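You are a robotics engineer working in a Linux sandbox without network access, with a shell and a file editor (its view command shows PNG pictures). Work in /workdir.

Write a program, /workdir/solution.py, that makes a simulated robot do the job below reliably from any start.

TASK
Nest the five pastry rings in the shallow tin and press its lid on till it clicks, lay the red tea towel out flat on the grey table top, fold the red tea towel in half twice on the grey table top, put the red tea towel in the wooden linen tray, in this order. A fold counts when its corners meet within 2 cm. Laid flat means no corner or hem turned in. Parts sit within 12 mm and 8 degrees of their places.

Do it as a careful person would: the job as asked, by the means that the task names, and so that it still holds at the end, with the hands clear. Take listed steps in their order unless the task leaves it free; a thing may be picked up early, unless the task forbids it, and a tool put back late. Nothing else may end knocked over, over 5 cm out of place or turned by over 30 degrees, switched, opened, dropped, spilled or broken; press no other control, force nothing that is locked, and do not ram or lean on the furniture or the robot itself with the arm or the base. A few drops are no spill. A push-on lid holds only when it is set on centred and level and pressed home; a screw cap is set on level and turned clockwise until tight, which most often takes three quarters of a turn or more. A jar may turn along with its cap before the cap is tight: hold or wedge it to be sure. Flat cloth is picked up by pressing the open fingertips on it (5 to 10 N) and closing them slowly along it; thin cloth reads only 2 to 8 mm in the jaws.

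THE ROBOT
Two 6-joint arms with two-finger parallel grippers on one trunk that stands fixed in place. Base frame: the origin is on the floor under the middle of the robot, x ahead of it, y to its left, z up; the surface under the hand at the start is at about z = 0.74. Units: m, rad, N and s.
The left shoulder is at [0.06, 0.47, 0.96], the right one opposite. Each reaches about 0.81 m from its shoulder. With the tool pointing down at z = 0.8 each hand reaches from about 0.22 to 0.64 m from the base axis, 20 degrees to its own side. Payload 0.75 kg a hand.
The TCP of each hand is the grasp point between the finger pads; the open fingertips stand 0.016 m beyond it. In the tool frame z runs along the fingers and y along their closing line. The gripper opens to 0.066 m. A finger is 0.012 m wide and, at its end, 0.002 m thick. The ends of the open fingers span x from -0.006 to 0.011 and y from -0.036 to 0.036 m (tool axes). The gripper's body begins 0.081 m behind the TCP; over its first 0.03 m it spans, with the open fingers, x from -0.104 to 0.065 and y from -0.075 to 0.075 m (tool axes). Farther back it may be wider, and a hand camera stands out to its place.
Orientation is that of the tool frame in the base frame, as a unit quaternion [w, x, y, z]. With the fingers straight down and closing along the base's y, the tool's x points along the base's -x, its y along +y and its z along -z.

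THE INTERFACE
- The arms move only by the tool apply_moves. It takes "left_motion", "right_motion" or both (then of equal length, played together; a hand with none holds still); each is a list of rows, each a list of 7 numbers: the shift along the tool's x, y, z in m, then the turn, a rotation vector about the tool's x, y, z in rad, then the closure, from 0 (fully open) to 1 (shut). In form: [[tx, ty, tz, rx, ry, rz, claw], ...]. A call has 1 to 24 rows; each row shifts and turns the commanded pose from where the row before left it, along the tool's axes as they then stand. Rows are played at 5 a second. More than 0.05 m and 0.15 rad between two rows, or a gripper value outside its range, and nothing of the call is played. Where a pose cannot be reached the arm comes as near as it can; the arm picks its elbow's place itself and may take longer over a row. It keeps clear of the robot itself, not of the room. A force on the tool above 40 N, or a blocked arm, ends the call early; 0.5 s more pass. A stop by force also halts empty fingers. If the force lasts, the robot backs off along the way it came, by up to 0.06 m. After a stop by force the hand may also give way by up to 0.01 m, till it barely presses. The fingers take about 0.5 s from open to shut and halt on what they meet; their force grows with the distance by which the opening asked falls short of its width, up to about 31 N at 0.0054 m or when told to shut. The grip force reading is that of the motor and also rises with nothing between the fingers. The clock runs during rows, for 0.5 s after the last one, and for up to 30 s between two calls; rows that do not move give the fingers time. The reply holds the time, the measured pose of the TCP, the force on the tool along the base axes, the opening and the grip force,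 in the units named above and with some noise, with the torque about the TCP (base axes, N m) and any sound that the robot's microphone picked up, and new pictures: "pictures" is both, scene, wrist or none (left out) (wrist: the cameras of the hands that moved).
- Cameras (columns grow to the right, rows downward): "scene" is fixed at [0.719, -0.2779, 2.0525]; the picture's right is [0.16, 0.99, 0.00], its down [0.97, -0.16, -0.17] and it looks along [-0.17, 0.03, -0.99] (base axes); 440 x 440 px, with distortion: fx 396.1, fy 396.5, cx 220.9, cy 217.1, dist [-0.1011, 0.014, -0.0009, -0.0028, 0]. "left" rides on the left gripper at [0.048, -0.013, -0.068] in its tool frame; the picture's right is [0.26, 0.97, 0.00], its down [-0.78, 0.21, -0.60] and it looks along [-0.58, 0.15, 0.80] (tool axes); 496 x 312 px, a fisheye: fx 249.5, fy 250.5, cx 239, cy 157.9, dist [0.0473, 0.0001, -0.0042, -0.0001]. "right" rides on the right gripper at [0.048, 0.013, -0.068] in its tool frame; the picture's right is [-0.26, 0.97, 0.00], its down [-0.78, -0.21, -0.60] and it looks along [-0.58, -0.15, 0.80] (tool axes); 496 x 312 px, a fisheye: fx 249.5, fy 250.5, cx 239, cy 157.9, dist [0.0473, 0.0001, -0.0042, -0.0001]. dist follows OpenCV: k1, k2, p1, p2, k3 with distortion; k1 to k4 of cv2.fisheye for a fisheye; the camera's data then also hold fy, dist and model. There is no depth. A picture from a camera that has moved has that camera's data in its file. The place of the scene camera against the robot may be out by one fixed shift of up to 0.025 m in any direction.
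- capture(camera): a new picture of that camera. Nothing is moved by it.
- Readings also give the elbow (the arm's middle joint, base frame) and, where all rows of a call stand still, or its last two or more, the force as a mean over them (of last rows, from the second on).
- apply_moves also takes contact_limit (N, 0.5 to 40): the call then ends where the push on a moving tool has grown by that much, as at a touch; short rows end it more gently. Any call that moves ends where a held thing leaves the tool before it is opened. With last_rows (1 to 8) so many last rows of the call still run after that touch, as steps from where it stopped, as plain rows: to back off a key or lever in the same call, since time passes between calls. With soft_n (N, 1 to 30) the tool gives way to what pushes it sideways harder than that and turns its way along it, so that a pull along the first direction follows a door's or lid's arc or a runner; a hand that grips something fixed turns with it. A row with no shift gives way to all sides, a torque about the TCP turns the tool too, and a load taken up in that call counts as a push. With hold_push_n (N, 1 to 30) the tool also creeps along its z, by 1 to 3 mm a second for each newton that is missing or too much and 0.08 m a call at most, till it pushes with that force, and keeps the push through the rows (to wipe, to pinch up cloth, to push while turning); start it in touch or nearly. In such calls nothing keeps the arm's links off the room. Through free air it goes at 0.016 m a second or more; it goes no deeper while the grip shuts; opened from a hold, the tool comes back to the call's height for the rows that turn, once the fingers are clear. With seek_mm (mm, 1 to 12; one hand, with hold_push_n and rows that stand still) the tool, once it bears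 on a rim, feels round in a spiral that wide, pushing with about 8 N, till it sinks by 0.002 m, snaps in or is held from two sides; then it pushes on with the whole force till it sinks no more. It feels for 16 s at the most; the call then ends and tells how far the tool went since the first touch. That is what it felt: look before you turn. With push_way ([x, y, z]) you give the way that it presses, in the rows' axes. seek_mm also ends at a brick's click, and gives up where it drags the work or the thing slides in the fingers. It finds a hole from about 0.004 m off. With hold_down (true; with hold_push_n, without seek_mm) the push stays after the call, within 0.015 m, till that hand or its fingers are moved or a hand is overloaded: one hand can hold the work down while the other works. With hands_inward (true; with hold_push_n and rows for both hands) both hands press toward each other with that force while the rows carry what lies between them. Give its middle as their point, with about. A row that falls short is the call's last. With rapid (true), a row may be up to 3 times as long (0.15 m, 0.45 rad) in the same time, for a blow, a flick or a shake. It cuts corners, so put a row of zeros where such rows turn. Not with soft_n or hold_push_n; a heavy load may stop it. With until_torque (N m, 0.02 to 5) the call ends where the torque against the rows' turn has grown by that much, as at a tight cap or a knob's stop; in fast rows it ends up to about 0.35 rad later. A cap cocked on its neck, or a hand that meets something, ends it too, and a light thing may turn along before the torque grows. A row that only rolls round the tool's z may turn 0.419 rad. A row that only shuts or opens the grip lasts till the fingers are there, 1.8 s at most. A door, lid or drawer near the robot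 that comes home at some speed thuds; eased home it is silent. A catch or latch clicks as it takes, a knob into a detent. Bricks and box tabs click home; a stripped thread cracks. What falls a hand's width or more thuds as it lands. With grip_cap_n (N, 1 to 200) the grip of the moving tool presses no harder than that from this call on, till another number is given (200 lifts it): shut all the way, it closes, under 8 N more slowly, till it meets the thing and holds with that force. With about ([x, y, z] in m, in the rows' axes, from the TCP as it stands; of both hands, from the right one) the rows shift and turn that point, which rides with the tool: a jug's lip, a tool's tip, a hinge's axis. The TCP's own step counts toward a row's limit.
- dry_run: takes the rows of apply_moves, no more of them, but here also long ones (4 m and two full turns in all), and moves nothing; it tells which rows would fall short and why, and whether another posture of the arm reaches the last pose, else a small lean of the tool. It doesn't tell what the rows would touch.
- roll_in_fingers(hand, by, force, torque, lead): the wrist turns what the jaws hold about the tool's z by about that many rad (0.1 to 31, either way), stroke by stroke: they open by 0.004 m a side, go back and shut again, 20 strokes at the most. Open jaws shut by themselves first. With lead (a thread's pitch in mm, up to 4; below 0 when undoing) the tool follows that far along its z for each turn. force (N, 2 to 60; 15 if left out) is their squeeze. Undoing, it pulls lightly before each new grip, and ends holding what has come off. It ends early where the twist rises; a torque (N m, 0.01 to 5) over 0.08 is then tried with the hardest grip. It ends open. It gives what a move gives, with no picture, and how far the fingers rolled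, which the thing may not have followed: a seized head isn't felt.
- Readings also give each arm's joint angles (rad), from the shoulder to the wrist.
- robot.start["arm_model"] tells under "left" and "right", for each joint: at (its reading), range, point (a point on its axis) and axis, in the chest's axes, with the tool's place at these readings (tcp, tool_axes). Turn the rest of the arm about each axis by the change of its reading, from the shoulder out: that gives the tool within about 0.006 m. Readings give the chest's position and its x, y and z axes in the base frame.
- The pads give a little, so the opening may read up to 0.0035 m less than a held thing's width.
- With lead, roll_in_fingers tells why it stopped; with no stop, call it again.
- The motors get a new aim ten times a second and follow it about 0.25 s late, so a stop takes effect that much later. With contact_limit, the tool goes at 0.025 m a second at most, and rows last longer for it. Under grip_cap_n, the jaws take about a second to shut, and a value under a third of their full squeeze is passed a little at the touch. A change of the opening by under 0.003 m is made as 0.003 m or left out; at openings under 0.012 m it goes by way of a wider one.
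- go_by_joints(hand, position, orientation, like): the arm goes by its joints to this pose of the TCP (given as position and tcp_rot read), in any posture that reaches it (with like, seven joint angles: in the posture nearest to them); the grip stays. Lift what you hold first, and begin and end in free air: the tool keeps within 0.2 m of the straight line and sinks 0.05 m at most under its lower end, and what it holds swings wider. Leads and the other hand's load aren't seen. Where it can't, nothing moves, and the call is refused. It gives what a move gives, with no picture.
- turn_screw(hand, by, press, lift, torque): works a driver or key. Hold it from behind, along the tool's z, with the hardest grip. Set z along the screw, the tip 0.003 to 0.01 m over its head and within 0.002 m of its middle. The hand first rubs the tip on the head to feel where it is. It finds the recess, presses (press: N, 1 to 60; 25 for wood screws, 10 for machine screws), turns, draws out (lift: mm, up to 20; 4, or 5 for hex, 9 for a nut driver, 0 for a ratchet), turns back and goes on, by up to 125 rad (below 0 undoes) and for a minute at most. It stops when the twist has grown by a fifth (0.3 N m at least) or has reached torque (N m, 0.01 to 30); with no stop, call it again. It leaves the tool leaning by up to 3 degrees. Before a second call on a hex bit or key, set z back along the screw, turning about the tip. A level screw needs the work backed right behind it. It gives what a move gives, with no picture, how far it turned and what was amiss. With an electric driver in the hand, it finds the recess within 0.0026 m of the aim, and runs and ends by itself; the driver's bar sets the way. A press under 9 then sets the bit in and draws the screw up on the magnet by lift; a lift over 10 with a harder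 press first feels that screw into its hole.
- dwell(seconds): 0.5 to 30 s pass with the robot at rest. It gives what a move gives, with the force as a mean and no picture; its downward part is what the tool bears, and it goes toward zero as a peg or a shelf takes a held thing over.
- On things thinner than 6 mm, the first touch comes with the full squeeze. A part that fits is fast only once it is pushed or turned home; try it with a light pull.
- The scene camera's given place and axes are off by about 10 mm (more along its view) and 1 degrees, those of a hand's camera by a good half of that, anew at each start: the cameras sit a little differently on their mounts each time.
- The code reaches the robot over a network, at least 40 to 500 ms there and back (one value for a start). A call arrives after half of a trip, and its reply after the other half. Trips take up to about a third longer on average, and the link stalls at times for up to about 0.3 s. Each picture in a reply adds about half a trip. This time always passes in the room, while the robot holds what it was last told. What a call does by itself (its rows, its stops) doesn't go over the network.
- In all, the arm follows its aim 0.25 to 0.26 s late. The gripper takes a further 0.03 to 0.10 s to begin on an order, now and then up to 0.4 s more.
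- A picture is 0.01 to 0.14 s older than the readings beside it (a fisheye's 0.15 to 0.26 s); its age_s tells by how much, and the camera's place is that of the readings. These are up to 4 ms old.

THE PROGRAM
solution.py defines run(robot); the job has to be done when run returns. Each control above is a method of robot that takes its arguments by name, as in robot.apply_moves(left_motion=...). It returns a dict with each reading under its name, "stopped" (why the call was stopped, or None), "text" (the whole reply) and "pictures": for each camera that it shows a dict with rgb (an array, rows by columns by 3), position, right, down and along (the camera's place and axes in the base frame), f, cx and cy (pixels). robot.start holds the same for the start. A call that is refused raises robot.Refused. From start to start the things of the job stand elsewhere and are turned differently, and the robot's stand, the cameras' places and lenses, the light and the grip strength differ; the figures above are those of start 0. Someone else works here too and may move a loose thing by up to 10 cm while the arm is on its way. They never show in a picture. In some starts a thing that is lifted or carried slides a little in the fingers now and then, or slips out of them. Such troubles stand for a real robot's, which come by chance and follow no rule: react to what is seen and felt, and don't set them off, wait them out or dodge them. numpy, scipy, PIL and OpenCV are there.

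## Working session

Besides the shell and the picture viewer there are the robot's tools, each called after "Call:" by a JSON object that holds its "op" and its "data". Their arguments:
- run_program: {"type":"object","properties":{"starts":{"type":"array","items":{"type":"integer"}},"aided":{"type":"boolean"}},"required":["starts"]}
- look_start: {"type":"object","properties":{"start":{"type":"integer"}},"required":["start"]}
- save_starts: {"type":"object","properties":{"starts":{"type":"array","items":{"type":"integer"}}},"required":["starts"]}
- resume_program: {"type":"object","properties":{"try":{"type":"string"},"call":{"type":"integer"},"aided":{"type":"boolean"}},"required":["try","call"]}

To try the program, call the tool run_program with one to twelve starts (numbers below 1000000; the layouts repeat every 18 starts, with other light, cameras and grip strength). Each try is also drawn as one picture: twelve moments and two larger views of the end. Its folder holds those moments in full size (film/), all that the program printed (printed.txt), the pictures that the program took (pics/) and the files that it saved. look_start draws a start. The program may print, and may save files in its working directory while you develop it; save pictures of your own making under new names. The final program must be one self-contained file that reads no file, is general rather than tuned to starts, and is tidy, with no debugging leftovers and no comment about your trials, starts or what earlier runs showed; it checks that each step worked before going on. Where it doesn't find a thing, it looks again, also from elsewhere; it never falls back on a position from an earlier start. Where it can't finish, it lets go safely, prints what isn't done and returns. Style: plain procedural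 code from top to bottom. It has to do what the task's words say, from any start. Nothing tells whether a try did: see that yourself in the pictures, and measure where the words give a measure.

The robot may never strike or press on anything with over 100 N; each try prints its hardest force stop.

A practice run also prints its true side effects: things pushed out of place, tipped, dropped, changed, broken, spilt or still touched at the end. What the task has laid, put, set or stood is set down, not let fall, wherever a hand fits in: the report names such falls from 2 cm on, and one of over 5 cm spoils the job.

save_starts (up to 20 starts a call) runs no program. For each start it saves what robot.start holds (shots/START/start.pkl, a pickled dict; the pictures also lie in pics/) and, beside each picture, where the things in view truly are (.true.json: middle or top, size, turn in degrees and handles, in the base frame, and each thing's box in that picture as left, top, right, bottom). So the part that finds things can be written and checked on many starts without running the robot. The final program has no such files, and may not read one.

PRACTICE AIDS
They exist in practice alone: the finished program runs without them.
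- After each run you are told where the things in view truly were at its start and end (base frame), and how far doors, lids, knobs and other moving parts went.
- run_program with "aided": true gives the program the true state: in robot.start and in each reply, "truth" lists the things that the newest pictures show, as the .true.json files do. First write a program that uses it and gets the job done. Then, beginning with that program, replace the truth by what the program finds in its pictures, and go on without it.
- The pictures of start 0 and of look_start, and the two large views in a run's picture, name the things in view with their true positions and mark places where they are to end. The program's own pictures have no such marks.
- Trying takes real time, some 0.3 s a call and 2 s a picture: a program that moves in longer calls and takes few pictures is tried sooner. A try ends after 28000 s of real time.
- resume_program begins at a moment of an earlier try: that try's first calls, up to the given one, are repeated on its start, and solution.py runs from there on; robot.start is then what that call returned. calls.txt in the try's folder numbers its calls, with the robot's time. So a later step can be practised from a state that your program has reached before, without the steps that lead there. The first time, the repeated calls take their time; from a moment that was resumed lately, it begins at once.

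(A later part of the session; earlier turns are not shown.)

```bash
cd /workdir && cat src/10_base.py src/20_motion.py
```

```text
"""Nest the pastry rings in the tin, press its lid on, then spread, fold and put away the tea towel."""
import cv2
import numpy as np
from scipy import ndimage, sparse
from scipy.linalg import block_diag
from scipy.optimize import least_squares
from scipy.sparse.csgraph import connected_components
from scipy.spatial.transform import Rotation

HANDS = ('left', 'right')
SIDE = {'left': 1.0, 'right': -1.0}
UP = np.array([0.0, 0.0, 1.0])
JAW = 0.066                 # widest opening
TIP = 0.016                 # fingertips beyond the TCP
UPPER_ARM = np.array([0.05955, 0.0, 0.3])
FOREARM = 0.3
WRIST = 0.1998
JOINT_LOW = np.array([-2.9, -1.7, 0.25, -2.9, 0.25, -2.9])
JOINT_HIGH = np.array([2.9, 1.195, 3.0, 2.9, 2.15, 2.9])
MID_POSTURE = np.array([0.7, 0.4, 1.4, 0.0, 1.4, 0.7])

S = {}                      # what is known about the robot and the table right now


class Trouble(Exception):
    """A step could not be done."""


# ---------------------------------------------------------------- geometry

def unit(v):
    v = np.asarray(v, float)
    return v / np.maximum(np.linalg.norm(v, axis=-1, keepdims=True), 1e-12)


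def norm(v):
    return np.linalg.norm(v, axis=-1)


def rot(v):
    return cv2.Rodrigues(np.asarray(v, float))[0]


def rotvec(R):
    return Rotation.from_matrix(R).as_rotvec()


def rot_z(a):
    c, s = np.cos(a), np.sin(a)
    return np.array([[c, -s, 0], [s, c, 0], [0, 0, 1.0]])


def rot_y(a):
    c, s = np.cos(a), np.sin(a)
    return np.array([[c, 0, s], [0, 1.0, 0], [-s, 0, c]])


def swing(a, b):
    """The smallest turn that takes direction a to direction b."""
    axis = np.cross(a, b)
    return rot(unit(axis) * np.arctan2(norm(axis), np.dot(a, b)))


def degrees_between(a, b):
    return np.degrees(np.arccos(np.clip(unit(a) @ unit(b), -1, 1)))


def heading(v):
    return np.degrees(np.arctan2(v[1], v[0]))


def level(degrees):
    """The level direction with this heading."""
    return np.array([np.cos(np.radians(degrees)), np.sin(np.radians(degrees)), 0.0])


def at_height(p, z):
    return np.array([p[0], p[1], z])


def hand_axes(yaw=0.0, tilt=0.0, roll=0.0):
    """Fingers down and camera facing heading yaw; tilt swings the fingertips forward (degrees)."""
    return rot_z(np.radians(yaw)) @ rot_y(-np.radians(tilt)) @ rot([np.radians(roll), 0, 0]) @ np.diag([-1.0, 1.0, -1.0])


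# ---------------------------------------------------------------- arm model

def shoulder(h):
    return np.array([0.06, 0.47 * SIDE[h], 0.96])


def forward(h, q):
    """Tool pose of the ideal arm at joint angles q."""
    s = -SIDE[h]
    upper = rot_z(s * q[0]) @ rot_y(q[1])
    fore = upper @ rot_y(q[2])
    R = fore @ rot_z(s * q[3]) @ rot_y(q[4]) @ rot_z(s * q[5])
    return shoulder(h) + upper @ UPPER_ARM + FOREARM * fore[:, 2] + WRIST * R[:, 2], R


def inverse(h, p, R):
    """Joint angles of the ideal arm, elbow up; the arm is stretched toward a pose that is too far."""
    s = -SIDE[h]
    w = p - WRIST * R[:, 2] - shoulder(h)
    turn = np.arctan2(w[1], w[0])
    length, crook = norm(UPPER_ARM), np.arctan2(UPPER_ARM[0], UPPER_ARM[2])
    bend = np.arccos(np.clip((w @ w - length ** 2 - FOREARM ** 2) / (2 * length * FOREARM), -1, 1))
    lean = np.arctan2(np.hypot(w[0], w[1]), w[2]) - np.arctan2(FOREARM * np.sin(bend), length + FOREARM * np.cos(bend))
    M = (rot_z(turn) @ rot_y(lean + bend)).T @ R
    return np.array([s * turn, lean - crook, bend + crook, s * np.arctan2(M[1, 2], M[0, 2]),
                     np.arccos(np.clip(M[2, 2], -1, 1)), s * np.arctan2(M[2, 1], -M[2, 0])])


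def true_tool(h, q, errors):
    """Tool pose at read joint angles q. errors: joint zeros, camera mount, arm base, joint gains (6 each)."""
    p, R = forward(h, q + errors[:6] + errors[18:24] * (q - MID_POSTURE))
    B = rot(errors[15:18])
    return shoulder(h) + errors[12:15] + B @ (p - shoulder(h)), B @ R


def true_camera(h, q, errors):
    p, R = true_tool(h, q, errors)
    place, axes = S['mount'][h]
    return p + R @ (place + errors[6:9]), R @ rot(errors[9:12]) @ axes


def joints_for(h, p, R):
    """The joint readings at which the tool truly has this pose."""
    e = S['errors'][h]
    B = rot(e[15:18])
    q = inverse(h, shoulder(h) + B.T @ (p - shoulder(h) - e[12:15]), B.T @ R)
    return (q - e[:6] + e[18:24] * MID_POSTURE) / (1 + e[18:24])


def slack(h, p, R):
    """How far the joints stay from their ends at this pose (rad); below 0 it is out of reach."""
    q = joints_for(h, p, R)
    return min(np.min(q - JOINT_LOW), np.min(JOINT_HIGH - q))


def read_pose(h):
    w, x, y, z = S['reading'][h + '_tcp_rot']
    return np.array(S['reading'][h + '_position'], float), Rotation.from_quat([x, y, z, w]).as_matrix()


def read_joints(h):
    return inverse(h, *read_pose(h))


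def tool(h):
    """Where the tool truly is."""
    return true_tool(h, read_joints(h), S['errors'][h])


def gap(h):
    return S['reading'][h + '_finger_gap']


# ---------------------------------------------------------------- moving

def call(control, **arguments):
    reply = getattr(S['robot'], control)(**arguments)
    S['reading'] = {**S['reading'], **reply}
    return reply


def play(paths, claws=None, pictures=None, **options):
    """Send the hands through lists of commanded poses, one pose a row. Returns the last reply."""
    count = len(next(iter(paths.values())))
    for first in range(0, count, 24):
        motions = {}
        for h, poses in paths.items():
            rows = []
            for k in range(first, min(first + 24, count)):
                (p0, R0), (p, R) = S['command'][h], poses[k]
                if claws and h in claws:
                    S['claw'][h] = float(np.clip(claws[h][k], 0, 1))
                rows.append([float(v) for v in (*(R0.T @ (p - p0)), *rotvec(R0.T @ R), S['claw'][h])])
                S['command'][h] = (p, R)
            motions[h + '_motion'] = rows
        if pictures and first + 24 >= count:
            options['pictures'] = pictures
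        reply = call('apply_moves', **motions, **options)
        if reply['stopped'] or 'out of reach' in reply['text']:
            print('a move fell short:', reply['stopped'] or 'out of reach')
            for h in paths:
                S['command'][h] = read_pose(h)
                S['adrift'].add(h)
            break
    return reply


def between(a, b, t):
    return a[0] + t * (b[0] - a[0]), a[1] @ rot(t * rotvec(a[1].T @ b[1]))


def eased(routes, speed, spin=0.6):
    """Rows along routes of commanded poses, with a soft start and end so that the arm does not overshoot."""
    cost = np.max([[max(norm(b[0] - a[0]) / speed, norm(rotvec(a[1].T @ b[1])) / spin, 1e-6)
                    for a, b in zip(route, route[1:])] for route in routes.values()], axis=0)
    marks = np.r_[0, np.cumsum(cost)] / 0.2
    for count in range(1, 400):
        k = np.arange(count)
        pace = np.minimum(1.0, np.minimum((k + 1) / 2.5, ((count - k) / 4.0) ** 1.5))
        if pace.sum() >= marks[-1]:
            break
    places = np.interp(np.cumsum(pace) / pace.sum() * marks[-1], marks, np.arange(len(marks)))
    index = np.minimum(places.astype(int), len(cost) - 1)
    return {h: [between(route[i], route[i + 1], t - i) for i, t in zip(index, places)] for h, route in routes.items()}


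def friction_lead(h, q, ways):
    """How far the command must lie beyond q for the joints to get there, moving these ways (-1 to 1)."""
    load = 1.0 + 2.6 * np.sin(q[1]) + 1.0 * np.sin(q[1] + q[2])
    rising = np.array([-0.006, -0.008 * load, -0.008, -0.006, -0.007, -0.006])
    sinking = np.array([0.006, 0.007, 0.012, 0.006, 0.007, 0.006])
    share = (np.clip(ways, -1, 1) + 1) / 2
    learned = S['lead'][h]
    return (1 - share) * (rising + learned[0]) + share * (sinking + learned[1])


def travel(ways, speed=0.22, claws=None, rest=0, **options):
    """Take the hands through lists of true poses (of equal length)."""
    routes, ends = {}, {}
    for h, poses in ways.items():
        before, last = read_joints(h), tool(h)
        routes[h] = [S['command'][h]]
        for pose in poses:
            q = joints_for(h, *pose)
            share = min(1.0, 0.03 / max(norm(pose[0] - last[0]), 0.2 * norm(rotvec(last[1].T @ pose[1])), 1e-6))
            near = before if share == 1.0 else joints_for(h, *between(pose, last, share))
            way = np.clip((q - near) / 0.0012, -1, 1)
            routes[h].append(forward(h, q + friction_lead(h, q, way)))
            before, last = q, pose
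        ends[h] = (q, way)
    paths = {h: path + path[-1:] * rest for h, path in eased(routes, speed).items()}
    count = len(next(iter(paths.values())))
    reply = play(paths, {h: [c] * count for h, c in (claws or {}).items()}, **options)
    S['last aim'] = ends
    return reply


def move(h, p, R, claw=None, **options):
    return travel({h: [(np.asarray(p, float), R)]}, claws=None if claw is None else {h: claw}, **options)


def settle(h, p, R, within=0.0008, tries=3, **options):
    """Move through free air, then take up what the joints' friction has left over."""
    for _ in range(tries):
        reply = move(h, p, R, **{'speed': 0.1, **options})
        q, way = S['last aim'][h]
        miss = np.clip(q - read_joints(h), -0.012, 0.012) * (np.abs(way) > 0.9)
        S['lead'][h] += np.array([np.where(way < 0, 0.7, 0.3), np.where(way > 0, 0.7, 0.3)]) * miss
        S['lead'][h] = np.clip(S['lead'][h], -0.025, 0.025)
        if norm(tool(h)[0] - p) < within:
            break
    return reply


def claw_for(width):
    return 1 - min(width, JAW) / JAW


def jaws(widths, rows=3, **options):
    """Open or shut the fingers gradually while the hands stay."""
    claws = {h: list(np.linspace(S['claw'][h], claw_for(w), rows + 1)[1:]) + [claw_for(w)] for h, w in widths.items()}
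    return play({h: [S['command'][h]] * (rows + 1) for h in widths}, claws, **options)


def begin(robot):
    S.update(robot=robot, reading=dict(robot.start), adrift=set())
    S['command'] = {h: read_pose(h) for h in HANDS}
    S['claw'] = {h: claw_for(gap(h)) for h in HANDS}
    S['errors'] = {h: np.zeros(24) for h in HANDS}
    S['lead'] = {h: np.zeros((2, 6)) for h in HANDS}
```

```bash
cd /workdir && cat src/30_camera.py src/40_calib.py exp/dev.py build.sh
```

```text
# ---------------------------------------------------------------- hand cameras

def camera_axes(picture):
    return Rotation.from_matrix(np.array([picture['right'], picture['down'], picture['along']], float).T).as_matrix()


def bearings(view, uv):
    """Directions, in the camera's axes, of pixels of a fisheye picture."""
    k = view['dist']
    x, y = (uv[..., 0] - view['cx']) / view['f'], (uv[..., 1] - view['cy']) / view['fy']
    r = np.maximum(np.hypot(x, y), 1e-9)
    angle = r
    for _ in range(5):
        a = angle * angle
        angle = r / (1 + a * (k[0] + a * (k[1] + a * (k[2] + a * k[3]))))
    return np.stack([np.sin(angle) * x / r, np.sin(angle) * y / r, np.cos(angle)], -1)


def project(view, points):
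    """Pixels of points given in the base frame."""
    k = view['dist']
    c = (points - view['place']) @ view['axes']
    r = np.maximum(np.hypot(c[..., 0], c[..., 1]), 1e-9)
    angle = np.minimum(np.arctan2(r, c[..., 2]), 1.6)
    a = angle * angle
    scale = angle * (1 + a * (k[0] + a * (k[1] + a * (k[2] + a * k[3])))) / r
    return np.stack([view['f'] * scale * c[..., 0] + view['cx'], view['fy'] * scale * c[..., 1] + view['cy']], -1)


def on_plane(view, uv, z):
    """Where the rays of these pixels meet the level plane at height z."""
    d = bearings(view, np.asarray(uv, float)) @ view['axes'].T
    return view['place'] + d * ((z - view['place'][2]) / np.minimum(d[..., 2], -1e-3))[..., None]


def sample(image, uv, outside=0):
    """Values of an image at pixels, interpolated."""
    flat = np.asarray(uv, np.float32).reshape(-1, 2)
    padded = np.resize(flat, ((len(flat) + 511) // 512, 512, 2))
    values = cv2.remap(image, padded, None, cv2.INTER_LINEAR, borderValue=(outside,) * 3)
    return values.reshape(-1, *image.shape[2:])[:len(flat)].reshape(uv.shape[:-1] + image.shape[2:])


def place_view(view):
    """Put a picture where its camera truly was."""
    h = view['hand']
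    place, axes = S['mount'][h]
    R = camera_axes(view) @ axes.T
    view['q'] = inverse(h, view['position'] - R @ place, R)
    view['place'], view['axes'] = true_camera(h, view['q'], S['errors'][h])
    view['tool'] = true_tool(h, view['q'], S['errors'][h])
    return view


def raw_view(h, reply):
    if h not in reply.get('pictures', {}):
        reply = call('capture', camera=h)
    return dict(reply['pictures'][h], hand=h, read=read_pose(h), gap=gap(h))


def tint(rgb):
    """Red and blue of each pixel against its green, as logarithms."""
    rgb = cv2.GaussianBlur(rgb.astype(np.float32), (0, 0), 0.7) + 6
    return np.log(rgb[..., [0, 2]] / rgb[..., 1:2])


def table_tint(views):
    """The tint of the grey table top: the commonest one near neutral."""
    tints = np.concatenate([tint(v['rgb'])[::4, ::4][v['rgb'][::4, ::4, 1] > 60] for v in views])
    middle = np.array([0.05, -0.05])
    for radius in (0.2, 0.15, 0.1, 0.07, 0.05, 0.05, 0.04, 0.04):
        middle = np.median(tints[norm(tints - middle) < radius], axis=0)
    return middle.astype(np.float32)


# ---------------------------------------------------------------- finding the arms' errors

SURVEY = {   # x, y, z, yaw, tilt, roll: varied views of the table in front of each arm
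    'left': [(0.30, 0.36, 1.08, -15, 20, -30), (0.25, 0.26, 1.06, -60, 30, 10), (0.28, 0.14, 0.97, -65, 30, 30),
             (0.33, 0.13, 0.96, -60, 20, -15), (0.40, 0.12, 0.98, -80, -25, 10), (0.49, 0.12, 1.06, -35, 15, -5),
             (0.45, 0.13, 1.06, 40, -30, -25), (0.30, 0.13, 0.99, 35, -10, -30), (0.28, 0.14, 0.94, -5, 25, 30),
             (0.30, 0.20, 1.02, 0, -20, 0), (0.42, 0.24, 0.99, -10, -25, 0)],
    'right': [(0.26, -0.48, 1.10, 10, 10, 30), (0.27, -0.38, 1.10, 85, 0, -30), (0.47, -0.39, 1.03, 55, 30, -30),
              (0.52, -0.24, 1.06, 55, -5, -20), (0.49, -0.22, 0.95, 85, -35, -30), (0.39, -0.18, 1.01, 65, 5, 25),
              (0.26, -0.22, 0.93, 50, 15, -30), (0.32, -0.20, 1.01, -45, -15, 30), (0.28, -0.37, 0.94, 25, 25, 25),
              (0.34, -0.42, 1.08, 0, -20, 0), (0.38, -0.20, 1.04, 0, -20, 0)]}
ERROR_SPREAD = np.r_[[0.03] * 6, [0.006] * 3, [0.01] * 3, [0.002] * 3, [0.003] * 3, [0.004] * 6]


def feature_tracks(views):
    """Features seen in three or more pictures: picture, point, bearing and size of each sighting."""
    sift = cv2.SIFT_create(contrastThreshold=0.02)
    found = []
    for view in views:
        grey = cv2.normalize(view['rgb'][:, :, 1], None, 0, 230, cv2.NORM_MINMAX)
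        free = cv2.erode(1 - S['fingers'][view['hand']], np.ones((11, 11), np.uint8))
        points, codes = sift.detectAndCompute(grey, free)
        if codes is None:
            points, codes = [], np.zeros((0, 128), np.float32)
        uv = np.array([p.pt for p in points]).reshape(-1, 2) - 0.25
        found.append((bearings(view, uv), np.array([p.size for p in points]),
                      np.sqrt(codes / codes.sum(1, keepdims=True))))
    first = np.cumsum([0] + [len(f[0]) for f in found])
    links = [np.zeros((0, 2), int)]
    for i, (rays_a, _, codes_a) in enumerate(found):
        for j, (rays_b, _, codes_b) in enumerate(found[:i]):
            if min(len(rays_a), len(rays_b)) < 12:
                continue
            distance = np.sqrt(np.maximum(2 - 2 * codes_a @ codes_b.T, 0))
            a, b = np.arange(len(rays_a)), distance.argmin(1)
            best = np.partition(distance, 1, axis=1)
            across = unit(np.cross(rays_a @ views[i]['axes'].T, views[j]['place'] - views[i]['place']))
            good = ((best[:, 0] < 0.78 * best[:, 1]) & (distance.argmin(0)[b] == a)
                    & (np.abs((across * (rays_b[b] @ views[j]['axes'].T)).sum(1)) < 0.22))
            a, b = a[good], b[good]
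            if len(a) < 12:
                continue
            _, fits = cv2.findEssentialMat(rays_a[a, :2] / rays_a[a, 2:], rays_b[b, :2] / rays_b[b, 2:],
                                           np.eye(3), cv2.RANSAC, 0.999, 0.005)
            if fits is not None and fits.sum() >= 12:
                links.append(np.c_[first[i] + a, first[j] + b][fits.ravel() > 0])
    links = np.concatenate(links)
    graph = sparse.coo_matrix((np.ones(len(links)), tuple(links.T)), shape=(first[-1], first[-1]))
    count, point = connected_components(graph, directed=False)
    picture = np.repeat(np.arange(len(views)), np.diff(first))
    pair = point * len(views) + picture
    keep = np.bincount(pair)[pair] == 1
    keep &= np.bincount(point[keep], minlength=count)[point] >= 3
    return (picture[keep], np.unique(point[keep], return_inverse=True)[1],
            np.concatenate([f[0] for f in found])[keep], np.concatenate([f[1] for f in found])[keep])


def summed(index, values, count):
    total = np.zeros((count,) + values.shape[1:])
    np.add.at(total, index, values)
    return total


def adjust(views, picture, point, ray, size):
    """Bundle adjustment of both arms' errors, a little play in each picture, and the features' places."""
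    n, m = len(views), point.max() + 1
    spread = np.r_[ERROR_SPREAD, ERROR_SPREAD, np.tile([0.0006] * 3 + [0.002] * 3, n)]
    x = np.zeros(len(spread))
    slope = np.c_[np.zeros((6 * n, 48)), np.eye(6 * n)]
    X = None
    for scale in (30, 20, 20, 10, 10, 5, 5, 3, 2, 1.5, 1, 1, 0.7, 0.7):
        places, axes = np.zeros((n, 3)), np.zeros((n, 3, 3))
        for i, view in enumerate(views):
            first = 24 * HANDS.index(view['hand'])
            errors, give = x[first:first + 24], x[48 + 6 * i:54 + 6 * i]
            p, R = true_camera(view['hand'], view['q'], errors)
            places[i], axes[i] = p + give[:3], rot(give[3:]) @ R
            for k in range(24 if scale in (30, 5) else 0):
                p1, R1 = true_camera(view['hand'], view['q'], errors + 1e-4 * np.eye(24)[k])
                slope[6 * i:6 * i + 6, first + k] = np.r_[p1 - p, rotvec(R1 @ R.T)] / 1e-4
        seen = np.einsum('nij,nj->ni', axes[picture], ray)
        if X is None:
            M = np.eye(3) - seen[:, :, None] * seen[:, None]
            X = np.linalg.solve(summed(point, M, m) + 1e-9 * np.eye(3),
                                summed(point, M @ places[picture][:, :, None], m))[:, :, 0]
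        reach = X[point] - places[picture]
        u = unit(reach)
        miss = u - seen
        pixels = norm(miss) * views[0]['f']
        weight = (views[0]['f'] / (0.3 + 0.03 * size + 0.3 * scale)) ** 2 / (1 + (pixels / scale) ** 2)
        weight = (weight * (pixels < 4 * scale))[:, None, None]
        by_point = (np.eye(3) - u[:, :, None] * u[:, None]) / norm(reach)[:, None, None]
        by_camera = np.concatenate([-by_point, np.cross(np.eye(3), seen[:, None])], 2)
        point_t, camera_t = weight * by_point, weight * by_camera.transpose(0, 2, 1)
        point_inverse = np.linalg.inv(summed(point, point_t @ by_point, m) + 10 * np.eye(3))
        point_pull = summed(point, point_t @ miss[:, :, None], m).ravel()
        coupling = np.zeros((n, 6, m, 3))
        coupling[picture, :, point] = camera_t @ by_point
        reduced = np.einsum('amj,mjk->amk', coupling.reshape(6 * n, m, 3), point_inverse).reshape(6 * n, -1)
        coupling = coupling.reshape(6 * n, -1)
        H = block_diag(*summed(picture, camera_t @ by_camera, n)) - reduced @ coupling.T
        g = summed(picture, camera_t @ miss[:, :, None], n).ravel() - reduced @ point_pull
        step = -np.linalg.solve(slope.T @ H @ slope + np.diag(spread ** -2.0), slope.T @ g + x / spread ** 2)
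        x += step
        X -= (point_inverse @ (point_pull + coupling.T @ (slope @ step)).reshape(m, 3, 1))[:, :, 0]
    return x, X, pixels


def calibrate(views):
    """Work out from the survey's pictures where the tools and cameras truly are. True if they agree."""
    S['mount'], S['fingers'] = {}, {}
    for h in HANDS:
        own = [v for v in views if v['hand'] == h]
        S['mount'][h] = (np.mean([v['read'][1].T @ (v['position'] - v['read'][0]) for v in own], 0),
                         Rotation.from_matrix([v['read'][1].T @ camera_axes(v) for v in own]).mean().as_matrix())
        brightest = np.percentile([v['rgb'].max(2) for v in own], 85, axis=0)
        S['fingers'][h] = (brightest < 0.4 * np.percentile(brightest, 85)).astype(np.uint8)
    picture, point, ray, size = feature_tracks([place_view(v) for v in views])
    if len(picture) < 300:
        return False
    x, _, pixels = adjust(views, picture, point, ray, size)
    S['errors'] = {'left': x[:24], 'right': x[24:48]}
    for view in views:
        place_view(view)
    well_tied = np.bincount(picture[pixels < 1.5], minlength=len(views)) > 20
    return all(sum(ok for ok, v in zip(well_tied, views) if v['hand'] == h) >= 6 for h in HANDS)


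def survey():
    """Look at the table from many poses with both hands, and calibrate on these pictures."""
    views = []
    for lift in (0.0, 0.03):
        for k in range(len(SURVEY['left'])):
            poses = {h: [(np.array(SURVEY[h][k][:3]) + lift * UP, hand_axes(*SURVEY[h][k][3:]))] for h in HANDS}
            reply = travel(poses, claws={h: 0.0 for h in HANDS}, rest=2, pictures='wrist')
            views += [raw_view(h, reply) for h in HANDS]
        if calibrate(views):
            return views
    raise Trouble('the hand cameras could not be calibrated')


# ---- development harness
import pickle, time, os
np.set_printoptions(precision=4, suppress=True, linewidth=200)
LOG = []
_call = call
def call(control, **arguments):
    reply = _call(control, **arguments)
    if control != 'capture':
        S['n'] = S.get('n', 0) + 1
    LOG.append(dict(control=control, n=S.get('n', 0), r={k: v for k, v in reply.items() if k != 'text'}, cmd=dict(S['command']), claw=dict(S['claw']), tag=S.get('tag', '')))
    return reply
def save(name='state'):
    pickle.dump({k: v for k, v in S.items() if k != 'robot'}, open(name + '.pkl', 'wb'))
    print('saved', name, 'at call', S.get('n'), 'clock', S['reading']['clock'])
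def savelog():
    pickle.dump(LOG, open('log.pkl', 'wb'))
def restore(robot, path):
    S.update(pickle.load(open(path, 'rb')))
    S['robot'] = robot
    S['reading'] = {**S['reading'], **robot.start}
def show(h, p=None, tag=''):
    P, R = tool(h)
    r = S['reading']
    print(tag, h, r['clock'], 'at', P, '' if p is None else 'err %s' % np.round((P - p) * 1000, 1), 'F', r[h + '_contact_force'], 'gap', gap(h), r[h + '_grip_force'])
def truth():
    r = call('capture', camera='scene')
    return {t['name']: t for t in r['truth']}
def start_number():
    return int(os.getcwd().split('start')[-1].split('_')[0])
def quick(robot):
    begin(robot)
    path = '/workdir/cal/%d.pkl' % start_number()
    if os.path.exists(path):
        S.update(pickle.load(open(path, 'rb')))
        return False
    S['views'] = survey()
    pickle.dump({k: S[k] for k in ('errors', 'mount', 'fingers', 'views')}, open(path, 'wb'))
    return True
def towel_truth(tag=''):
    t = truth().get('red tea towel')
    if t is None:
        print(tag, 'towel not in view'); return None
    c = np.array(t['own_corners'])
    print(tag, 'towel', c.round(3).tolist(), 'open', t['lies_open'], 'top', t['top_z'], 'sides', norm(c - np.roll(c, -1, 0)).round(3), {k: v for k, v in t.items() if k not in ('own_corners', 'corners', 'name', 'box', 'lies_open', 'top_z', 'centre')})
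    return c
import builtins, sys
def print(*a, **k):
    if os.path.basename(os.path.dirname(os.getcwd())) == 'runs':
        with open('out.txt', 'a') as f: builtins.print('[%s]' % S.get('reading', {}).get('clock', 0), *a, file=f)
    else:
        builtins.print(*a, **k)
def rejoin(robot, folder):
    restore(robot, '/workdir/runs/%s/state.pkl' % folder)
    log = pickle.load(open('/workdir/runs/%s/log.pkl' % folder, 'rb'))
    entry = [l for l in log if l['control'] != 'capture' and l['r'].get('clock', 0) <= robot.start['clock'] + 0.01][-1]
    S['command'], S['claw'], S['adrift'] = dict(entry['cmd']), dict(entry['claw']), set()
    S['reading'] = {**S['reading'], **entry['r'], **robot.start}
    print('rejoined at', entry['r']['clock'], robot.start['clock'])
#!/bin/bash
# build.sh [exp main]  -> solution.py
cd /workdir
if [ -n "$1" ]; then cat $(ls src/[0-8]*.py) exp/dev.py "$@" > solution.py; else cat src/*.py > solution.py; fi
cat $(ls src/[0-8]*.py) exp/dev.py > lib.py
python3 -m py_compile solution.py
```

```bash
cd /workdir && cat exp/cloth1.py exp/cloth2.py
```

```text
PAD = np.array([0.0035, 0, TIP])
def resync(h):
    p, R = S['command'][h]
    x, y, z, w = Rotation.from_matrix(R).as_quat()
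    call('go_by_joints', hand=h, position=p.tolist(), orientation=[w, x, y, z])
    S['adrift'].discard(h)
def look(h, reply={}):
    v = place_view(raw_view(h, reply))
    S.setdefault('pics', []).append(v)
    return v
def disc(radius):
    return cv2.getStructuringElement(cv2.MORPH_ELLIPSE, (2 * radius + 1,) * 2)
def chart(view, low, high, z, step=0.001):
    x, y = np.meshgrid(np.arange(low[0], high[0], step), np.arange(low[1], high[1], step), indexing='ij')
    P = np.stack([x, y, 0 * x + z], -1)
    uv = project(view, P)
    h = view['hand']
    seen = sample(1 - cv2.dilate(S['fingers'][h], disc(3)).astype(np.float32), uv) > 0.99
    t = sample(tint(view['rgb']) - S['grey'][h], uv)
    green = sample(view['rgb'][:, :, 1], uv)
    redness = cv2.GaussianBlur(t[..., 0] + 0.6 * t[..., 1], (0, 0), 0.0008 / step)
    red = cv2.morphologyEx(((redness > 0.33) & seen & (t[..., 1] > -0.45)).astype(np.uint8), cv2.MORPH_OPEN, disc(1))
    near = cv2.dilate(red, disc(int(0.022 / step))) > 0
    grey = near & seen & (np.abs(redness) < 0.04)
    bright = 1.08 * np.median(green[grey]) if grey.any() else 0
    pale = near & seen & (redness > 0.05) & (t[..., 1] > -0.17) & (green > bright)
    cloth = cv2.morphologyEx(((red > 0) | pale).astype(np.uint8), cv2.MORPH_CLOSE, disc(int(0.004 / step)))
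    cloth = cv2.morphologyEx(ndimage.binary_fill_holes(cloth).astype(np.uint8), cv2.MORPH_OPEN, disc(int(0.002 / step)))
    return dict(low=np.array(low[:2]), step=step, z=z, cloth=cloth, seen=seen, red=red, rgb=sample(view['rgb'], uv))
def at(ch, field, points):
    return sample(field, ((points[..., :2] - ch['low']) / ch['step'])[..., ::-1])
def find_corner(ch, guess, inward, radius=0.05, span=50):
    field = cv2.GaussianBlur(np.where(ch['seen'], ch['cloth'], 0.5).astype(np.float32), (0, 0), 0.0015 / ch['step'])
    s = np.arange(0.004, 0.05, 0.003)[:, None]
    def score(c, a, b):
        total = 0
        for angle, side in ((a, 90), (b, -90)):
            line = c[..., None, :] + s * level(angle)[:2]; n = level(angle + side)[:2]
            total = total + (at(ch, field, line + 0.003 * n) + at(ch, field, line + 0.012 * n) - at(ch, field, line - 0.003 * n) - at(ch, field, line - 0.012 * n)).mean(-1) / 4
        return total
    g = np.arange(-radius, radius, 0.003)
    places = np.stack(np.meshgrid(g, g), -1).reshape(-1, 2) + guess[:2]
    angles = inward + np.arange(-span, span + 1, 8)
    table = np.array([score(places, a - 45, a + 45) for a in angles])
    i, j = np.unravel_index(table.argmax(), table.shape)
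    from scipy.optimize import minimize
    x0 = np.r_[places[j] * 1000, angles[i] - 45, angles[i] + 45]
    fit = minimize(lambda x: -score(x[:2] / 1000, x[2], x[3]) + 2e-4 * (x[3] - x[2] - 90) ** 2, x0, method='Nelder-Mead', options=dict(initial_simplex=np.r_[[x0], x0 + 3 * np.eye(4)], xatol=0.1, fatol=1e-3))
    return np.r_[fit.x[:2] / 1000, ch['z']], fit.x[2], fit.x[3], -fit.fun
def draw_chart(ch, corners=()):
    im = ch['rgb'][:, :, ::-1].copy()
    im[(ch['cloth'] - cv2.erode(ch['cloth'], disc(1))) > 0] = (0, 255, 0)
    for c, a, b, sc in corners:
        for an in (a, b):
            cv2.line(im, *[tuple((((q[:2] - ch['low']) / ch['step'])[::-1]).round().astype(int).tolist()) for q in (c, c + 0.05 * level(an))], (255, 255, 0), 1)
    im = np.ascontiguousarray(im[::-1, ::-1])
    if corners: cv2.putText(im, ' '.join('%.2f' % c[3] for c in corners), (3, 14), 0, 0.5, (0, 255, 255), 1)
    S.setdefault('charts', []).append(im)
    return im
def press_down(h, p, R, force):
    give = 0.0002 + 0.003 * norm((p - shoulder(h))[:2]) ** 2
    aim = p + 0.002 * UP
    for _ in range(8):
        move(h, aim, R, speed=0.07)
        missing = force + 3.5 - S['reading'][h + '_contact_force'][2]
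        if missing < 1.5: break
        aim = aim - UP * min(missing * give, 0.008)
    return aim
def work_jaws(h, claws, **kw):
    p, R = S['command'][h]
    return play({h: [(p + 0.001 * ((len(claws) - 1 - k) % 2) * UP, R) for k in range(len(claws))]}, {h: claws}, **kw)
def shut_on_cloth(h, width):
    work_jaws(h, [claw_for(w) for w in np.linspace(width, 0.012, 9)[1:]] + [1, 1, 1])
    for _ in range(3):
        print('shut', gap(h), S['reading'][h + '_grip_force'])
        if S['reading'][h + '_grip_force'] > 14 and gap(h) < 0.008: break
        work_jaws(h, [claw_for(max(0.0035, gap(h) + 0.0005))] * 2)
        work_jaws(h, [1, 1])
def pinch(h, p, R, width=0.044, force=5):
    tcp = p - R @ PAD
    settle(h, tcp + 0.02 * UP, R, claw=claw_for(width), within=0.002, tries=2)
    press_down(h, tcp, R, force)
    show(h, tcp, 'press'); look(h)
    S['table'] = (tool(h)[0] + tool(h)[1] @ PAD)[2] - 0.002
    shut_on_cloth(h, width)
    r = move(h, at_height(tcp, tool(h)[0][2] + 0.02), R, speed=0.08, pictures='wrist'); look(h, r)
    show(h, tcp, 'lifted')
    return gap(h) > 0.001
def see_corner(h, guess, yaw, inward, lean=0):
    R = hand_axes(yaw, lean)
    r = move(h, at_height(guess, S['table'] + 0.1) + 0.02 * level(inward) - 0.1 * np.tan(np.radians(lean)) * level(yaw), R, claw=0, rest=1, pictures='wrist')
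    ch = chart(look(h, r), guess - 0.11, guess + 0.11, S['table'] + 0.002)
    corner = find_corner(ch, guess, inward)
    draw_chart(ch, [corner]); print('corner', corner)
    return corner
def pinch_corner(h, guess, yaw, inward, lean=0, along_edge=0.012, inset=0.004, width=0.054):
    for attempt in range(3):
        guess, a, b, score = see_corner(h, guess, yaw, inward, lean)
        if (inward - yaw + 180) % 360 - 180 < 0: a, b = b, a
        if pinch(h, guess + along_edge * level(a) + (inset + width / 2) * level(b), hand_axes(a, lean), width, 8):
            return True
        if h in S['adrift']: resync(h)
    raise Trouble('no pinch')
def reaching_axes(h, tips, yaw):
    best = (-9, None)
    outward = level(heading(tips - shoulder(h)))
    for tilt in np.radians(np.arange(0, 112, 2)):
        z = np.sin(tilt) * outward - np.cos(tilt) * UP
        y = unit(np.cross(level(yaw), z))
        R = np.array([np.cross(y, z), y, z]).T
        room = slack(h, tips - R @ PAD, R)
        if room > best[0]: best = (room, R)
        if room > 0.1: break
    return best[1]
def carry(way, speed=0.2, **kw):
    # way: list of (middle, half spacing, heading of 'ahead')
    tips = {h: tool(h)[0] + tool(h)[1] @ PAD for h in HANDS}
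    across = tips['left'] - tips['right']
    marks = np.array([[*(tips['left'] + tips['right']) / 2, norm(across) / 2, heading(rot_z(-np.pi / 2) @ across)]] + [[*m, half, ahead] for m, half, ahead in way])
    dense = np.concatenate([np.linspace(a, b, int(max(norm(b[:3] - a[:3]) / 0.04, abs(b[4] - a[4]) / 15)) + 2)[1:] for a, b in zip(marks, marks[1:])])
    poses = {h: [] for h in HANDS}
    for *middle, half, ahead in dense:
        for h in HANDS:
            p = np.array(middle) + half * level(ahead + 90 * SIDE[h])
            R = reaching_axes(h, p, ahead - 90 * SIDE[h])
            poses[h].append((p - R @ PAD, R))
    print('least slack', [round(min(slack(h, *p) for p in poses[h]), 2) for h in HANDS])
    r = travel(poses, speed=speed, **kw)
    print('carried', [(tool(h)[0] - poses[h][-1][0]).round(3) for h in HANDS], [gap(h) for h in HANDS])
    return r
def slide(h, start, end, yaw, force=5):
    R = reaching_axes(h, start, yaw)
    move(h, start - R @ PAD + 0.03 * UP, R, claw=1)
    aim = press_down(h, start - R @ PAD, R, force)
    show(h, start - R @ PAD, 'slide from')
    goal = aim + (end - start) * [1, 1, 0]
    move(h, goal, R, speed=0.08)
    show(h, goal, 'slide to')
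    move(h, goal + 0.04 * UP, R)
def topdown(views, z=0.742, px=0.001):
    x, y = np.meshgrid(np.arange(0.76, 0.14, -px), np.arange(0.14, -0.38, -px), indexing='ij')
    P = np.stack([x, y, 0 * x + z], -1)
    best = np.zeros(x.shape); out = np.zeros(x.shape + (3,), np.uint8)
    for v in views:
        uv = project(v, P)
        free = sample(1 - cv2.dilate(S['fingers'][v['hand']], np.ones((9, 9), np.uint8)), uv)
        d = P - v['place']; w = free * (-d[..., 2]) / norm(d) ** 3
        m = w > best; out[m] = sample(v['rgb'], uv)[m]; best = np.maximum(best, w)
    return out
def overview(name):
    vs = []
    for h in list(S['adrift']): resync(h)
    move('left', [0.3, 0.25, 1.05], hand_axes(-30, 0), claw=0)
    for Rr in ((0.27, -0.14, 1.08, 0, -25), (0.48, -0.14, 1.04, 0, -10)):
        r = move('right', Rr[:3], hand_axes(*Rr[3:]), claw=0, rest=1, pictures='wrist')
        vs.append(place_view(raw_view('right', r)))
    S.setdefault('tops', []).append(np.ascontiguousarray(topdown(vs, S['table'] + 0.002)[:, :, ::-1]))
    S[name] = vs
def let_go(back=0.0):
    jaws({h: 0.05 for h in HANDS}, rows=1)
    travel({h: [(tool(h)[0] + 0.08 * UP, tool(h)[1])] for h in HANDS}, speed=0.12)
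def fresh():
    S['pics'] = []; S['charts'] = []; S['tops'] = []
def sweep(marks, half, ahead=0, **kw):
    paths = {h: [] for h in HANDS}
    for m in marks:
        for h in HANDS:
            p = np.array(m) + half * level(ahead + 90 * SIDE[h])
            R = reaching_axes(h, p, ahead - 90 * SIDE[h])
            q = joints_for(h, p - R @ PAD, R)
            paths[h].append(forward(h, q + friction_lead(h, q, np.zeros(6))))
    r = play(paths, rapid=True, **kw)
def unpinch(h, shift, width=0.066, force=4):
    P, R = tool(h)
    press_down(h, at_height(P, S['table'] - (R @ PAD)[2]), R, force)
    p, R = S['command'][h]
    steps = np.linspace(0, 1, 9)[1:]
    play({h: [(p + t * shift + 0.001 * (k % 2) * UP, R) for k, t in enumerate(steps)] + [(p + shift, R)]}, {h: [claw_for(0.004 + t * (width - 0.004)) for t in steps] + [claw_for(width)]})
    show(h, None, 'unpinched')
    move(h, tool(h)[0] + 0.05 * UP, tool(h)[1])
def level_axes(h, tips, yaw):
    best = (-9, None)
    for tilt in range(0, 50, 2):
        R = hand_axes(yaw, tilt)
        room = min(slack(h, tips - R @ PAD - dz * UP, R) for dz in (0, 0.012))
        if room > best[0]: best = (room, R)
        if room > 0.05: break
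    print('level axes', h, tips, yaw, tilt, best[0])
    return best[1]
def reaching_axes(h, tips, yaw):
    best = (-9, None)
    outward = level(heading(tips - shoulder(h)))
    for tilt in np.radians(np.arange(0, 112, 2)):
        z = np.sin(tilt) * outward - np.cos(tilt) * UP
        z = unit(z + max(0, np.sin(np.radians(S.get('lean', 0))) - z @ level(yaw)) * level(yaw))
        y = unit(np.cross(level(yaw), z))
        R = np.array([np.cross(y, z), y, z]).T
        room = slack(h, tips - R @ PAD, R)
        if room > best[0]: best = (room, R)
        if room > 0.1: break
    return best[1]
def level_axes(h, tips, yaw):
    best = (-9, None)
    for tilt in range(S.get('lean', 0), 50, 2):
        R = hand_axes(yaw, tilt)
        room = min(slack(h, tips - R @ PAD - dz * UP, R) for dz in (0, 0.012))
        if room > best[0]: best = (room, R)
        if room > 0.05: break
    print('level axes', h, tips, yaw, tilt, best[0])
    return best[1]
def spread(c):
    return max(norm(a - b) for a in c for b in c).round(3)
```

```bash
cd /workdir && cat exp/cloth3.py exp/cloth4.py exp/e16.py exp/e19.py; cat last.sh pics.py sc.py viz.py
```

```text
def settle_all(poses, within=0.001, tries=3, **options):
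    for _ in range(tries):
        reply = travel({h: [pose] for h, pose in poses.items()}, **{'speed': 0.1, **options})
        for h in poses:
            q, way = S['last aim'][h]
            miss = np.clip(q - read_joints(h), -0.012, 0.012) * (np.abs(way) > 0.9)
            S['lead'][h] += np.array([np.where(way < 0, 0.7, 0.3), np.where(way > 0, 0.7, 0.3)]) * miss
            S['lead'][h] = np.clip(S['lead'][h], -0.025, 0.025)
        if all(norm(tool(h)[0] - poses[h][0]) < within for h in poses): break
    return reply
def press_all(poses, force):
    aims = {h: p + 0.002 * UP for h, (p, R) in poses.items()}
    for _ in range(8):
        travel({h: [(aims[h], poses[h][1])] for h in aims}, speed=0.07)
        for h in list(aims):
            missing = force + 3.5 - S['reading'][h + '_contact_force'][2]
            give = 0.0002 + 0.003 * norm((aims[h] - shoulder(h))[:2]) ** 2
            if missing < 1.5 or h in S['adrift']: del aims[h]
            else: aims[h] = aims[h] - UP * min(missing * give, 0.008)
        if not aims: break
def work_all(hands, claws, shifts=None, **kw):
    n = len(claws)
    return play({h: [(S['command'][h][0] + 0.001 * ((n - 1 - k) % 2) * UP + (shifts[h] * (k + 1) / n if shifts else 0), S['command'][h][1]) for k in range(n)] for h in hands}, {h: claws for h in hands}, **kw)
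def pinch_all(grips, width=0.054, force=8):
    poses = {h: (p - R @ PAD, R) for h, (p, R) in grips.items()}
    travel({h: [(p + 0.08 * UP, R)] for h, (p, R) in poses.items()}, claws={h: claw_for(width) for h in poses})
    settle_all({h: (p + 0.02 * UP, R) for h, (p, R) in poses.items()}, within=0.0015, tries=2)
    press_all(poses, force)
    for h in poses: show(h, poses[h][0], 'press'); look(h)
    work_all(list(poses), [claw_for(w) for w in np.linspace(width, 0.012, 9)[1:]] + [1, 1, 1])
    for h in poses: show(h, poses[h][0], 'shut')
    for _ in range(3):
        weak = [h for h in poses if S['reading'][h + '_grip_force'] < 14 or gap(h) > 0.008]
        if not weak: break
        work_all(weak, [claw_for(max(0.0035, max(gap(h) for h in weak) + 0.0005))] * 2)
        work_all(weak, [1, 1])
    r = travel({h: [(at_height(p, tool(h)[0][2] + 0.02), R)] for h, (p, R) in poses.items()}, speed=0.08, pictures='wrist')
    for h in poses: show(h, poses[h][0], 'lifted'); look(h, r)
def unpinch_all(shift, width=0.066, force=4):
    press_all({h: (at_height(tool(h)[0], S['table'] - (tool(h)[1] @ PAD)[2]), tool(h)[1]) for h in HANDS}, force)
    work_all(HANDS, [claw_for(w) for w in np.linspace(0.004, width, 9)[1:]] + [claw_for(width)], {h: shift for h in HANDS})
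    travel({h: [(tool(h)[0] + 0.05 * UP, tool(h)[1])] for h in HANDS}, speed=0.12)
def grip_between(a, b, inset, h):
    yaw = heading(b - a) - 90 * SIDE[h]
    p = at_height((a + b) / 2 + inset * level(yaw), S['table'] + 0.001)
    return p, level_axes(h, p, yaw)
def held_half():
    return norm(np.subtract(*[tool(h)[0] + tool(h)[1] @ PAD for h in HANDS])[:2]) / 2
def holding(h, tips, ahead):
    return reaching_axes(h, tips, ahead + S['facing'][h])
def two_hand_poses(marks):
    poses = {h: [] for h in HANDS}
    for *middle, half, ahead in marks:
        for h in HANDS:
            p = np.array(middle) + half * level(ahead + 90 * SIDE[h])
            R = reaching_axes(h, p, ahead + S['facing'][h])
            poses[h].append((p - R @ PAD, R))
    print('least slack', [round(min(slack(h, *p) for p in poses[h]), 2) for h in HANDS])
    return poses
def carry(way, speed=0.2, **kw):
    tips = {h: tool(h)[0] + tool(h)[1] @ PAD for h in HANDS}
    across = tips['left'] - tips['right']
    marks = np.array([[*(tips['left'] + tips['right']) / 2, norm(across) / 2, heading(rot_z(-np.pi / 2) @ across)]] + [[*m, half, ahead] for m, half, ahead in way])
    dense = np.concatenate([np.linspace(a, b, int(max(norm(b[:3] - a[:3]) / 0.04, abs(b[4] - a[4]) / 15)) + 2)[1:] for a, b in zip(marks, marks[1:])])
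    poses = two_hand_poses(dense)
    r = travel(poses, speed=speed, **kw)
    print('carried', [(tool(h)[0] - poses[h][-1][0]).round(3) for h in HANDS], [gap(h) for h in HANDS])
    return r
def sweep(marks, half, ahead=0, **kw):
    paths = {}
    for h, poses in two_hand_poses([[*m, half, ahead] for m in marks]).items():
        q = [read_joints(h)] + [joints_for(h, *pose) for pose in poses]
        paths[h] = [forward(h, b + friction_lead(h, b, (b - a) / 0.01)) for a, b in zip(q, q[1:])]
    r = play(paths, rapid=True, **kw)
def grip_between(a, b, inset, h):
    along = heading(b - a)
    p = at_height((a + b) / 2 + inset * level(along - 90 * SIDE[h]), S['table'] + 0.001)
    return p, level_axes(h, p, along + S['facing'][h])
def redness(view):
    t = tint(view['rgb']) - S['grey'][view['hand']]
    return t[..., 0] + 0.6 * t[..., 1], 1 - cv2.dilate(S['fingers'][view['hand']], disc(3)).astype(np.float32)
def profile(view, origin, along, inward, span, depth, z):
    s = np.arange(span[0], span[1], 0.0005); d = np.arange(depth[0], depth[1], 0.001)
    P = at_height(origin, z) + s[None, :, None] * along + d[:, None, None] * inward
    uv = project(view, P)
    red, _ = redness(view)
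    free = sample(cv2.erode((view['rgb'][:, :, 0] > 55).astype(np.float32), disc(2)), uv) > 0.99
    return s, sample(red, uv), free
def phase(view, origin, along, inward, span, depth, z, period=0.04):
    s, r, w = profile(view, origin, along, inward, span, depth, z)
    # fit r = row constant + amplitude * square wave
    best = []
    w = w.astype(float); n = np.maximum(w.sum(1, keepdims=True), 1)
    r = (r - (r * w).sum(1, keepdims=True) / n) * w
    shifts = np.arange(0, period, 0.00025)
    for m in shifts:
        t = np.tanh(6 * np.sin(2 * np.pi * (s + m) / period))[None] * w
        t = (t - t.sum(1, keepdims=True) / n) * w
        best.append((r * t).sum() / np.sqrt((t * t).sum() * (r * r).sum() + 1e-9))
    return shifts[np.argmax(best)], max(best)
def run(robot):
    restore(robot, '/workdir/runs/017_start7/held.pkl'); fresh()
    y = -0.12; z = S['table']; half = 0.16
    carry([((0.40, y, z + 0.51), half, 0)], rest=8)
    sweep([(x, y, z + u) for x, u in [(0.48, .51), (0.56, .51), (0.64, .51), (0.645, .51), (0.64, .48), (0.62, .41), (0.58, .34), (0.53, .28)]], half)
    towel_truth('swung')
    carry([((0.36, y, z + 0.12), half, 0), ((0.272, y, z + 0.04), half, 0), ((0.292, y, z + 0.008), half, 0)], speed=0.12)
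    towel_truth('laid')
    for h in HANDS: unpinch(h, np.array([-0.02, 0, 0]))
    towel_truth('end')
    overview('top')
    c = towel_truth('flat'); save('flat')
    for h, a, b in (('right', 1, 2), ('left', 0, 3)):
        yaw = heading(c[b] - c[a]) - 90 * SIDE[h]
        p = at_height((c[a] + c[b]) / 2 + 0.014 * level(yaw), z)
        R = level_axes(h, p, yaw)
        move(h, p - R @ PAD + 0.08 * UP, R)
        print(pinch(h, p, R, 0.054, 8))
    c = towel_truth('pinched'); save('mid')
    carry([((0.45, y, z + 0.15), half, 0), ((0.43, y, z + 0.3), half, 0)], rest=4)
    c = towel_truth('hang'); save('mid_hang')
    carry([((0.43, -0.0, z + 0.3), half, 90)], rest=4)
    c = towel_truth('turned')
    carry([((0.44, -0.01, z + 0.23), half, 90), ((0.44, -0.06, z + 0.19), half, 90), ((0.44, -0.21, z + 0.02), half, 90)], rest=1, speed=0.12)
    c = towel_truth('laid')
    let_go()
    c = towel_truth('fold 1')
    overview('top')
    save(); savelog()
def run(robot):
    rejoin(robot, '023_start7'); fresh()
    z = S['table'] = 0.742; y = -0.12; S['lean'] = 0
    S['facing'] = {'left': -90, 'right': -90}
    move('right', [0.4, -0.28, 0.95], hand_axes(-60))
    move('left', [0.4, 0.05, 0.9], hand_axes(-60))
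    c = towel_truth('flat')
    pinch_all({'right': grip_between(c[1], c[2], 0.014, 'right'), 'left': grip_between(c[0], c[3], 0.014, 'left')})
    c = towel_truth('pinched'); save('mid')
    half = held_half() + 0.001; print(half)
    carry([((0.46, y, z + 0.15), half, 0), ((0.44, y, z + 0.3), half, 0)], rest=4)
    c = towel_truth('hang'); save('mid_hang')
    x = 0.42
    carry([((x, -0.16, z + 0.32), half, 90), ((x, -0.275, z + 0.28), half, 90), ((x, -0.28, z + 0.26), half, 90)], rest=6)
    c = towel_truth('turned')
    sweep([(x, -0.28 + d, z + u) for d, u in ((0.02, .256), (0.05, .24), (0.08, .215), (.12, .178), (.16, .135), (.2, .09), (.235, .055), (.26, .03), (.275, .018), (.28, .015))], half, 90)
    c = towel_truth('laid')
    let_go()
    c = towel_truth('fold 1')
    move('left', [0.4, 0.1, 0.95], hand_axes(-60))
    move('right', [0.42, -0.2, 1.0], hand_axes(-60))
    look('right'); look('left')
    c = towel_truth('fold 1'); save('half')
    a, b = (c[0] + c[3]) / 2, (c[1] + c[2]) / 2
    if a[0] > b[0]: a, b = b, a
    across = level(heading(b - a) + 90)
    pinch_all({'right': grip_between(a, b, 0.018, 'right'), 'left': grip_between(a + 0.25 * across, b + 0.25 * across, 0.022, 'left')})
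    c = towel_truth('pinched'); save('mid2')
    half = held_half(); print(half); y = -0.11
    carry([((0.46, y, z + 0.12), half, 0), ((0.56, y, z + 0.2), half, 0)], rest=6)
    c = towel_truth('hang'); save('mid_hang2')
    sweep([(0.56 - d, y, z + u) for d, u in ((0.02, .196), (0.05, .18), (0.08, .16), (.12, .13), (.16, .095), (.2, .06), (.23, .03), (.245, .018), (.25, .015))], half, 0)
    c = towel_truth('laid')
    let_go()
    c = towel_truth('fold 2'); print(spread(c))
    move('left', [0.4, 0.15, 0.95], hand_axes(-60))
    move('right', [0.42, -0.1, 0.95], hand_axes(-60, -20))
    look('right')
    save(); savelog()
#!/bin/bash
cd /workdir; n=$(ls runs | tail -1 | cut -c1-3); for d in runs/${n}_*; do echo "== $d $(tail -1 $d/calls.txt)"; cut -c1-${1:-200} $d/out.txt; done
from viz import *
import sys,glob
n=sorted(glob.glob('runs/*'))[-1][:8]
rows=[]
for d in sorted(glob.glob(n+'*')) if len(sys.argv)<3 else sys.argv[2:]:
    loadS(d+'/state.pkl')
    for k in sys.argv[1]:
        if k=='p': ims=[text(cv2.resize(v['rgb'][0:240,90:410,::-1],None,fx=0.7,fy=0.7,interpolation=cv2.INTER_AREA),f"{k} {v['hand'][0]} gap {v['gap']*1000:.1f}") for k,v in enumerate(S['pics'])]
        if k=='P': ims=[text(big(v,1),f"{k} {v['hand'][0]} gap {v['gap']*1000:.1f}") for k,v in enumerate(S['pics'])]
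        if k=='c': ims=S['charts']
        if k=='t': ims=[cv2.resize(i,None,fx=.75,fy=.75,interpolation=cv2.INTER_AREA) for i in S['tops']]
        rows+=ims
W=1800; x=y=hh=0; M=np.zeros((5000,W,3),np.uint8); mx=0
for i in rows:
    if x+i.shape[1]>W: x=0;y+=hh;hh=0
    M[y:y+i.shape[0],x:x+i.shape[1]]=i; x+=i.shape[1]; hh=max(hh,i.shape[0]); mx=max(mx,x)
cv2.imwrite('v/a.png',M[:y+hh,:mx])
from viz import *
import glob,sys
d=sorted(glob.glob('runs/*'))[-1] if len(sys.argv)<3 else sys.argv[2]
fs=sorted(glob.glob(d+'/pics/*scene.png'))
ims=[text(cv2.resize(cv2.imread(f)[130:330,0:300],None,fx=1.5,fy=1.5,interpolation=cv2.INTER_CUBIC),f[-13:-10]) for f in fs]
ims=eval('ims'+sys.argv[1])
try:
    loadS(d+'/state.pkl'); ims+=[cv2.resize(t,None,fx=.48,fy=.48,interpolation=cv2.INTER_AREA) for t in S['tops']]
except Exception as e: pass
grid(ims,4)
from lib import *
def big(view,sc=2):
    return cv2.resize(view['rgb'][:,:,::-1],None,fx=sc,fy=sc,interpolation=cv2.INTER_CUBIC)
def circ(c,r,axis=(0,0,1),n=64):
    a=np.linspace(0,2*np.pi,n); M=swing(UP,unit(axis)) if unit(axis)[2]>-0.99 else np.eye(3)
    return np.array(c)+np.stack([r*np.cos(a),r*np.sin(a),0*a],-1)@M.T
def line(im,uv,col,sc=2,closed=False):
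    cv2.polylines(im,[np.round(((uv+0.5)*sc-0.5)*16).astype(np.int32)],closed,col,1,cv2.LINE_AA,4)
def dots(im,uv,col,sc=2,r=1):
    for p in np.reshape(uv,(-1,2)): cv2.circle(im,tuple(np.round((p+0.5)*sc-0.5).astype(int).tolist()),r,col,-1)
def grid(ims,cols,out='v/a.png'):
    H=max(i.shape[0] for i in ims); W=max(i.shape[1] for i in ims); M=np.zeros((((len(ims)+cols-1)//cols)*H,cols*W,3),np.uint8)
    for k,i in enumerate(ims): M[k//cols*H:k//cols*H+i.shape[0],k%cols*W:k%cols*W+i.shape[1]]=i if i.ndim==3 else i[:,:,None]
    cv2.imwrite(out,M)
def crop(im,uv,half,sc=2):
    c=(np.array(uv)*sc).astype(int); p=cv2.copyMakeBorder(im,half,half,half,half,0); c=np.clip(c,0,[im.shape[1],im.shape[0]])
    return p[c[1]:c[1]+2*half,c[0]:c[0]+2*half]
def text(im,t):
    cv2.putText(im,str(t),(3,14),0,0.5,(0,255,255),1); return im
def loadS(path):
    S.clear(); S.update(pickle.load(open(path,'rb')))
```

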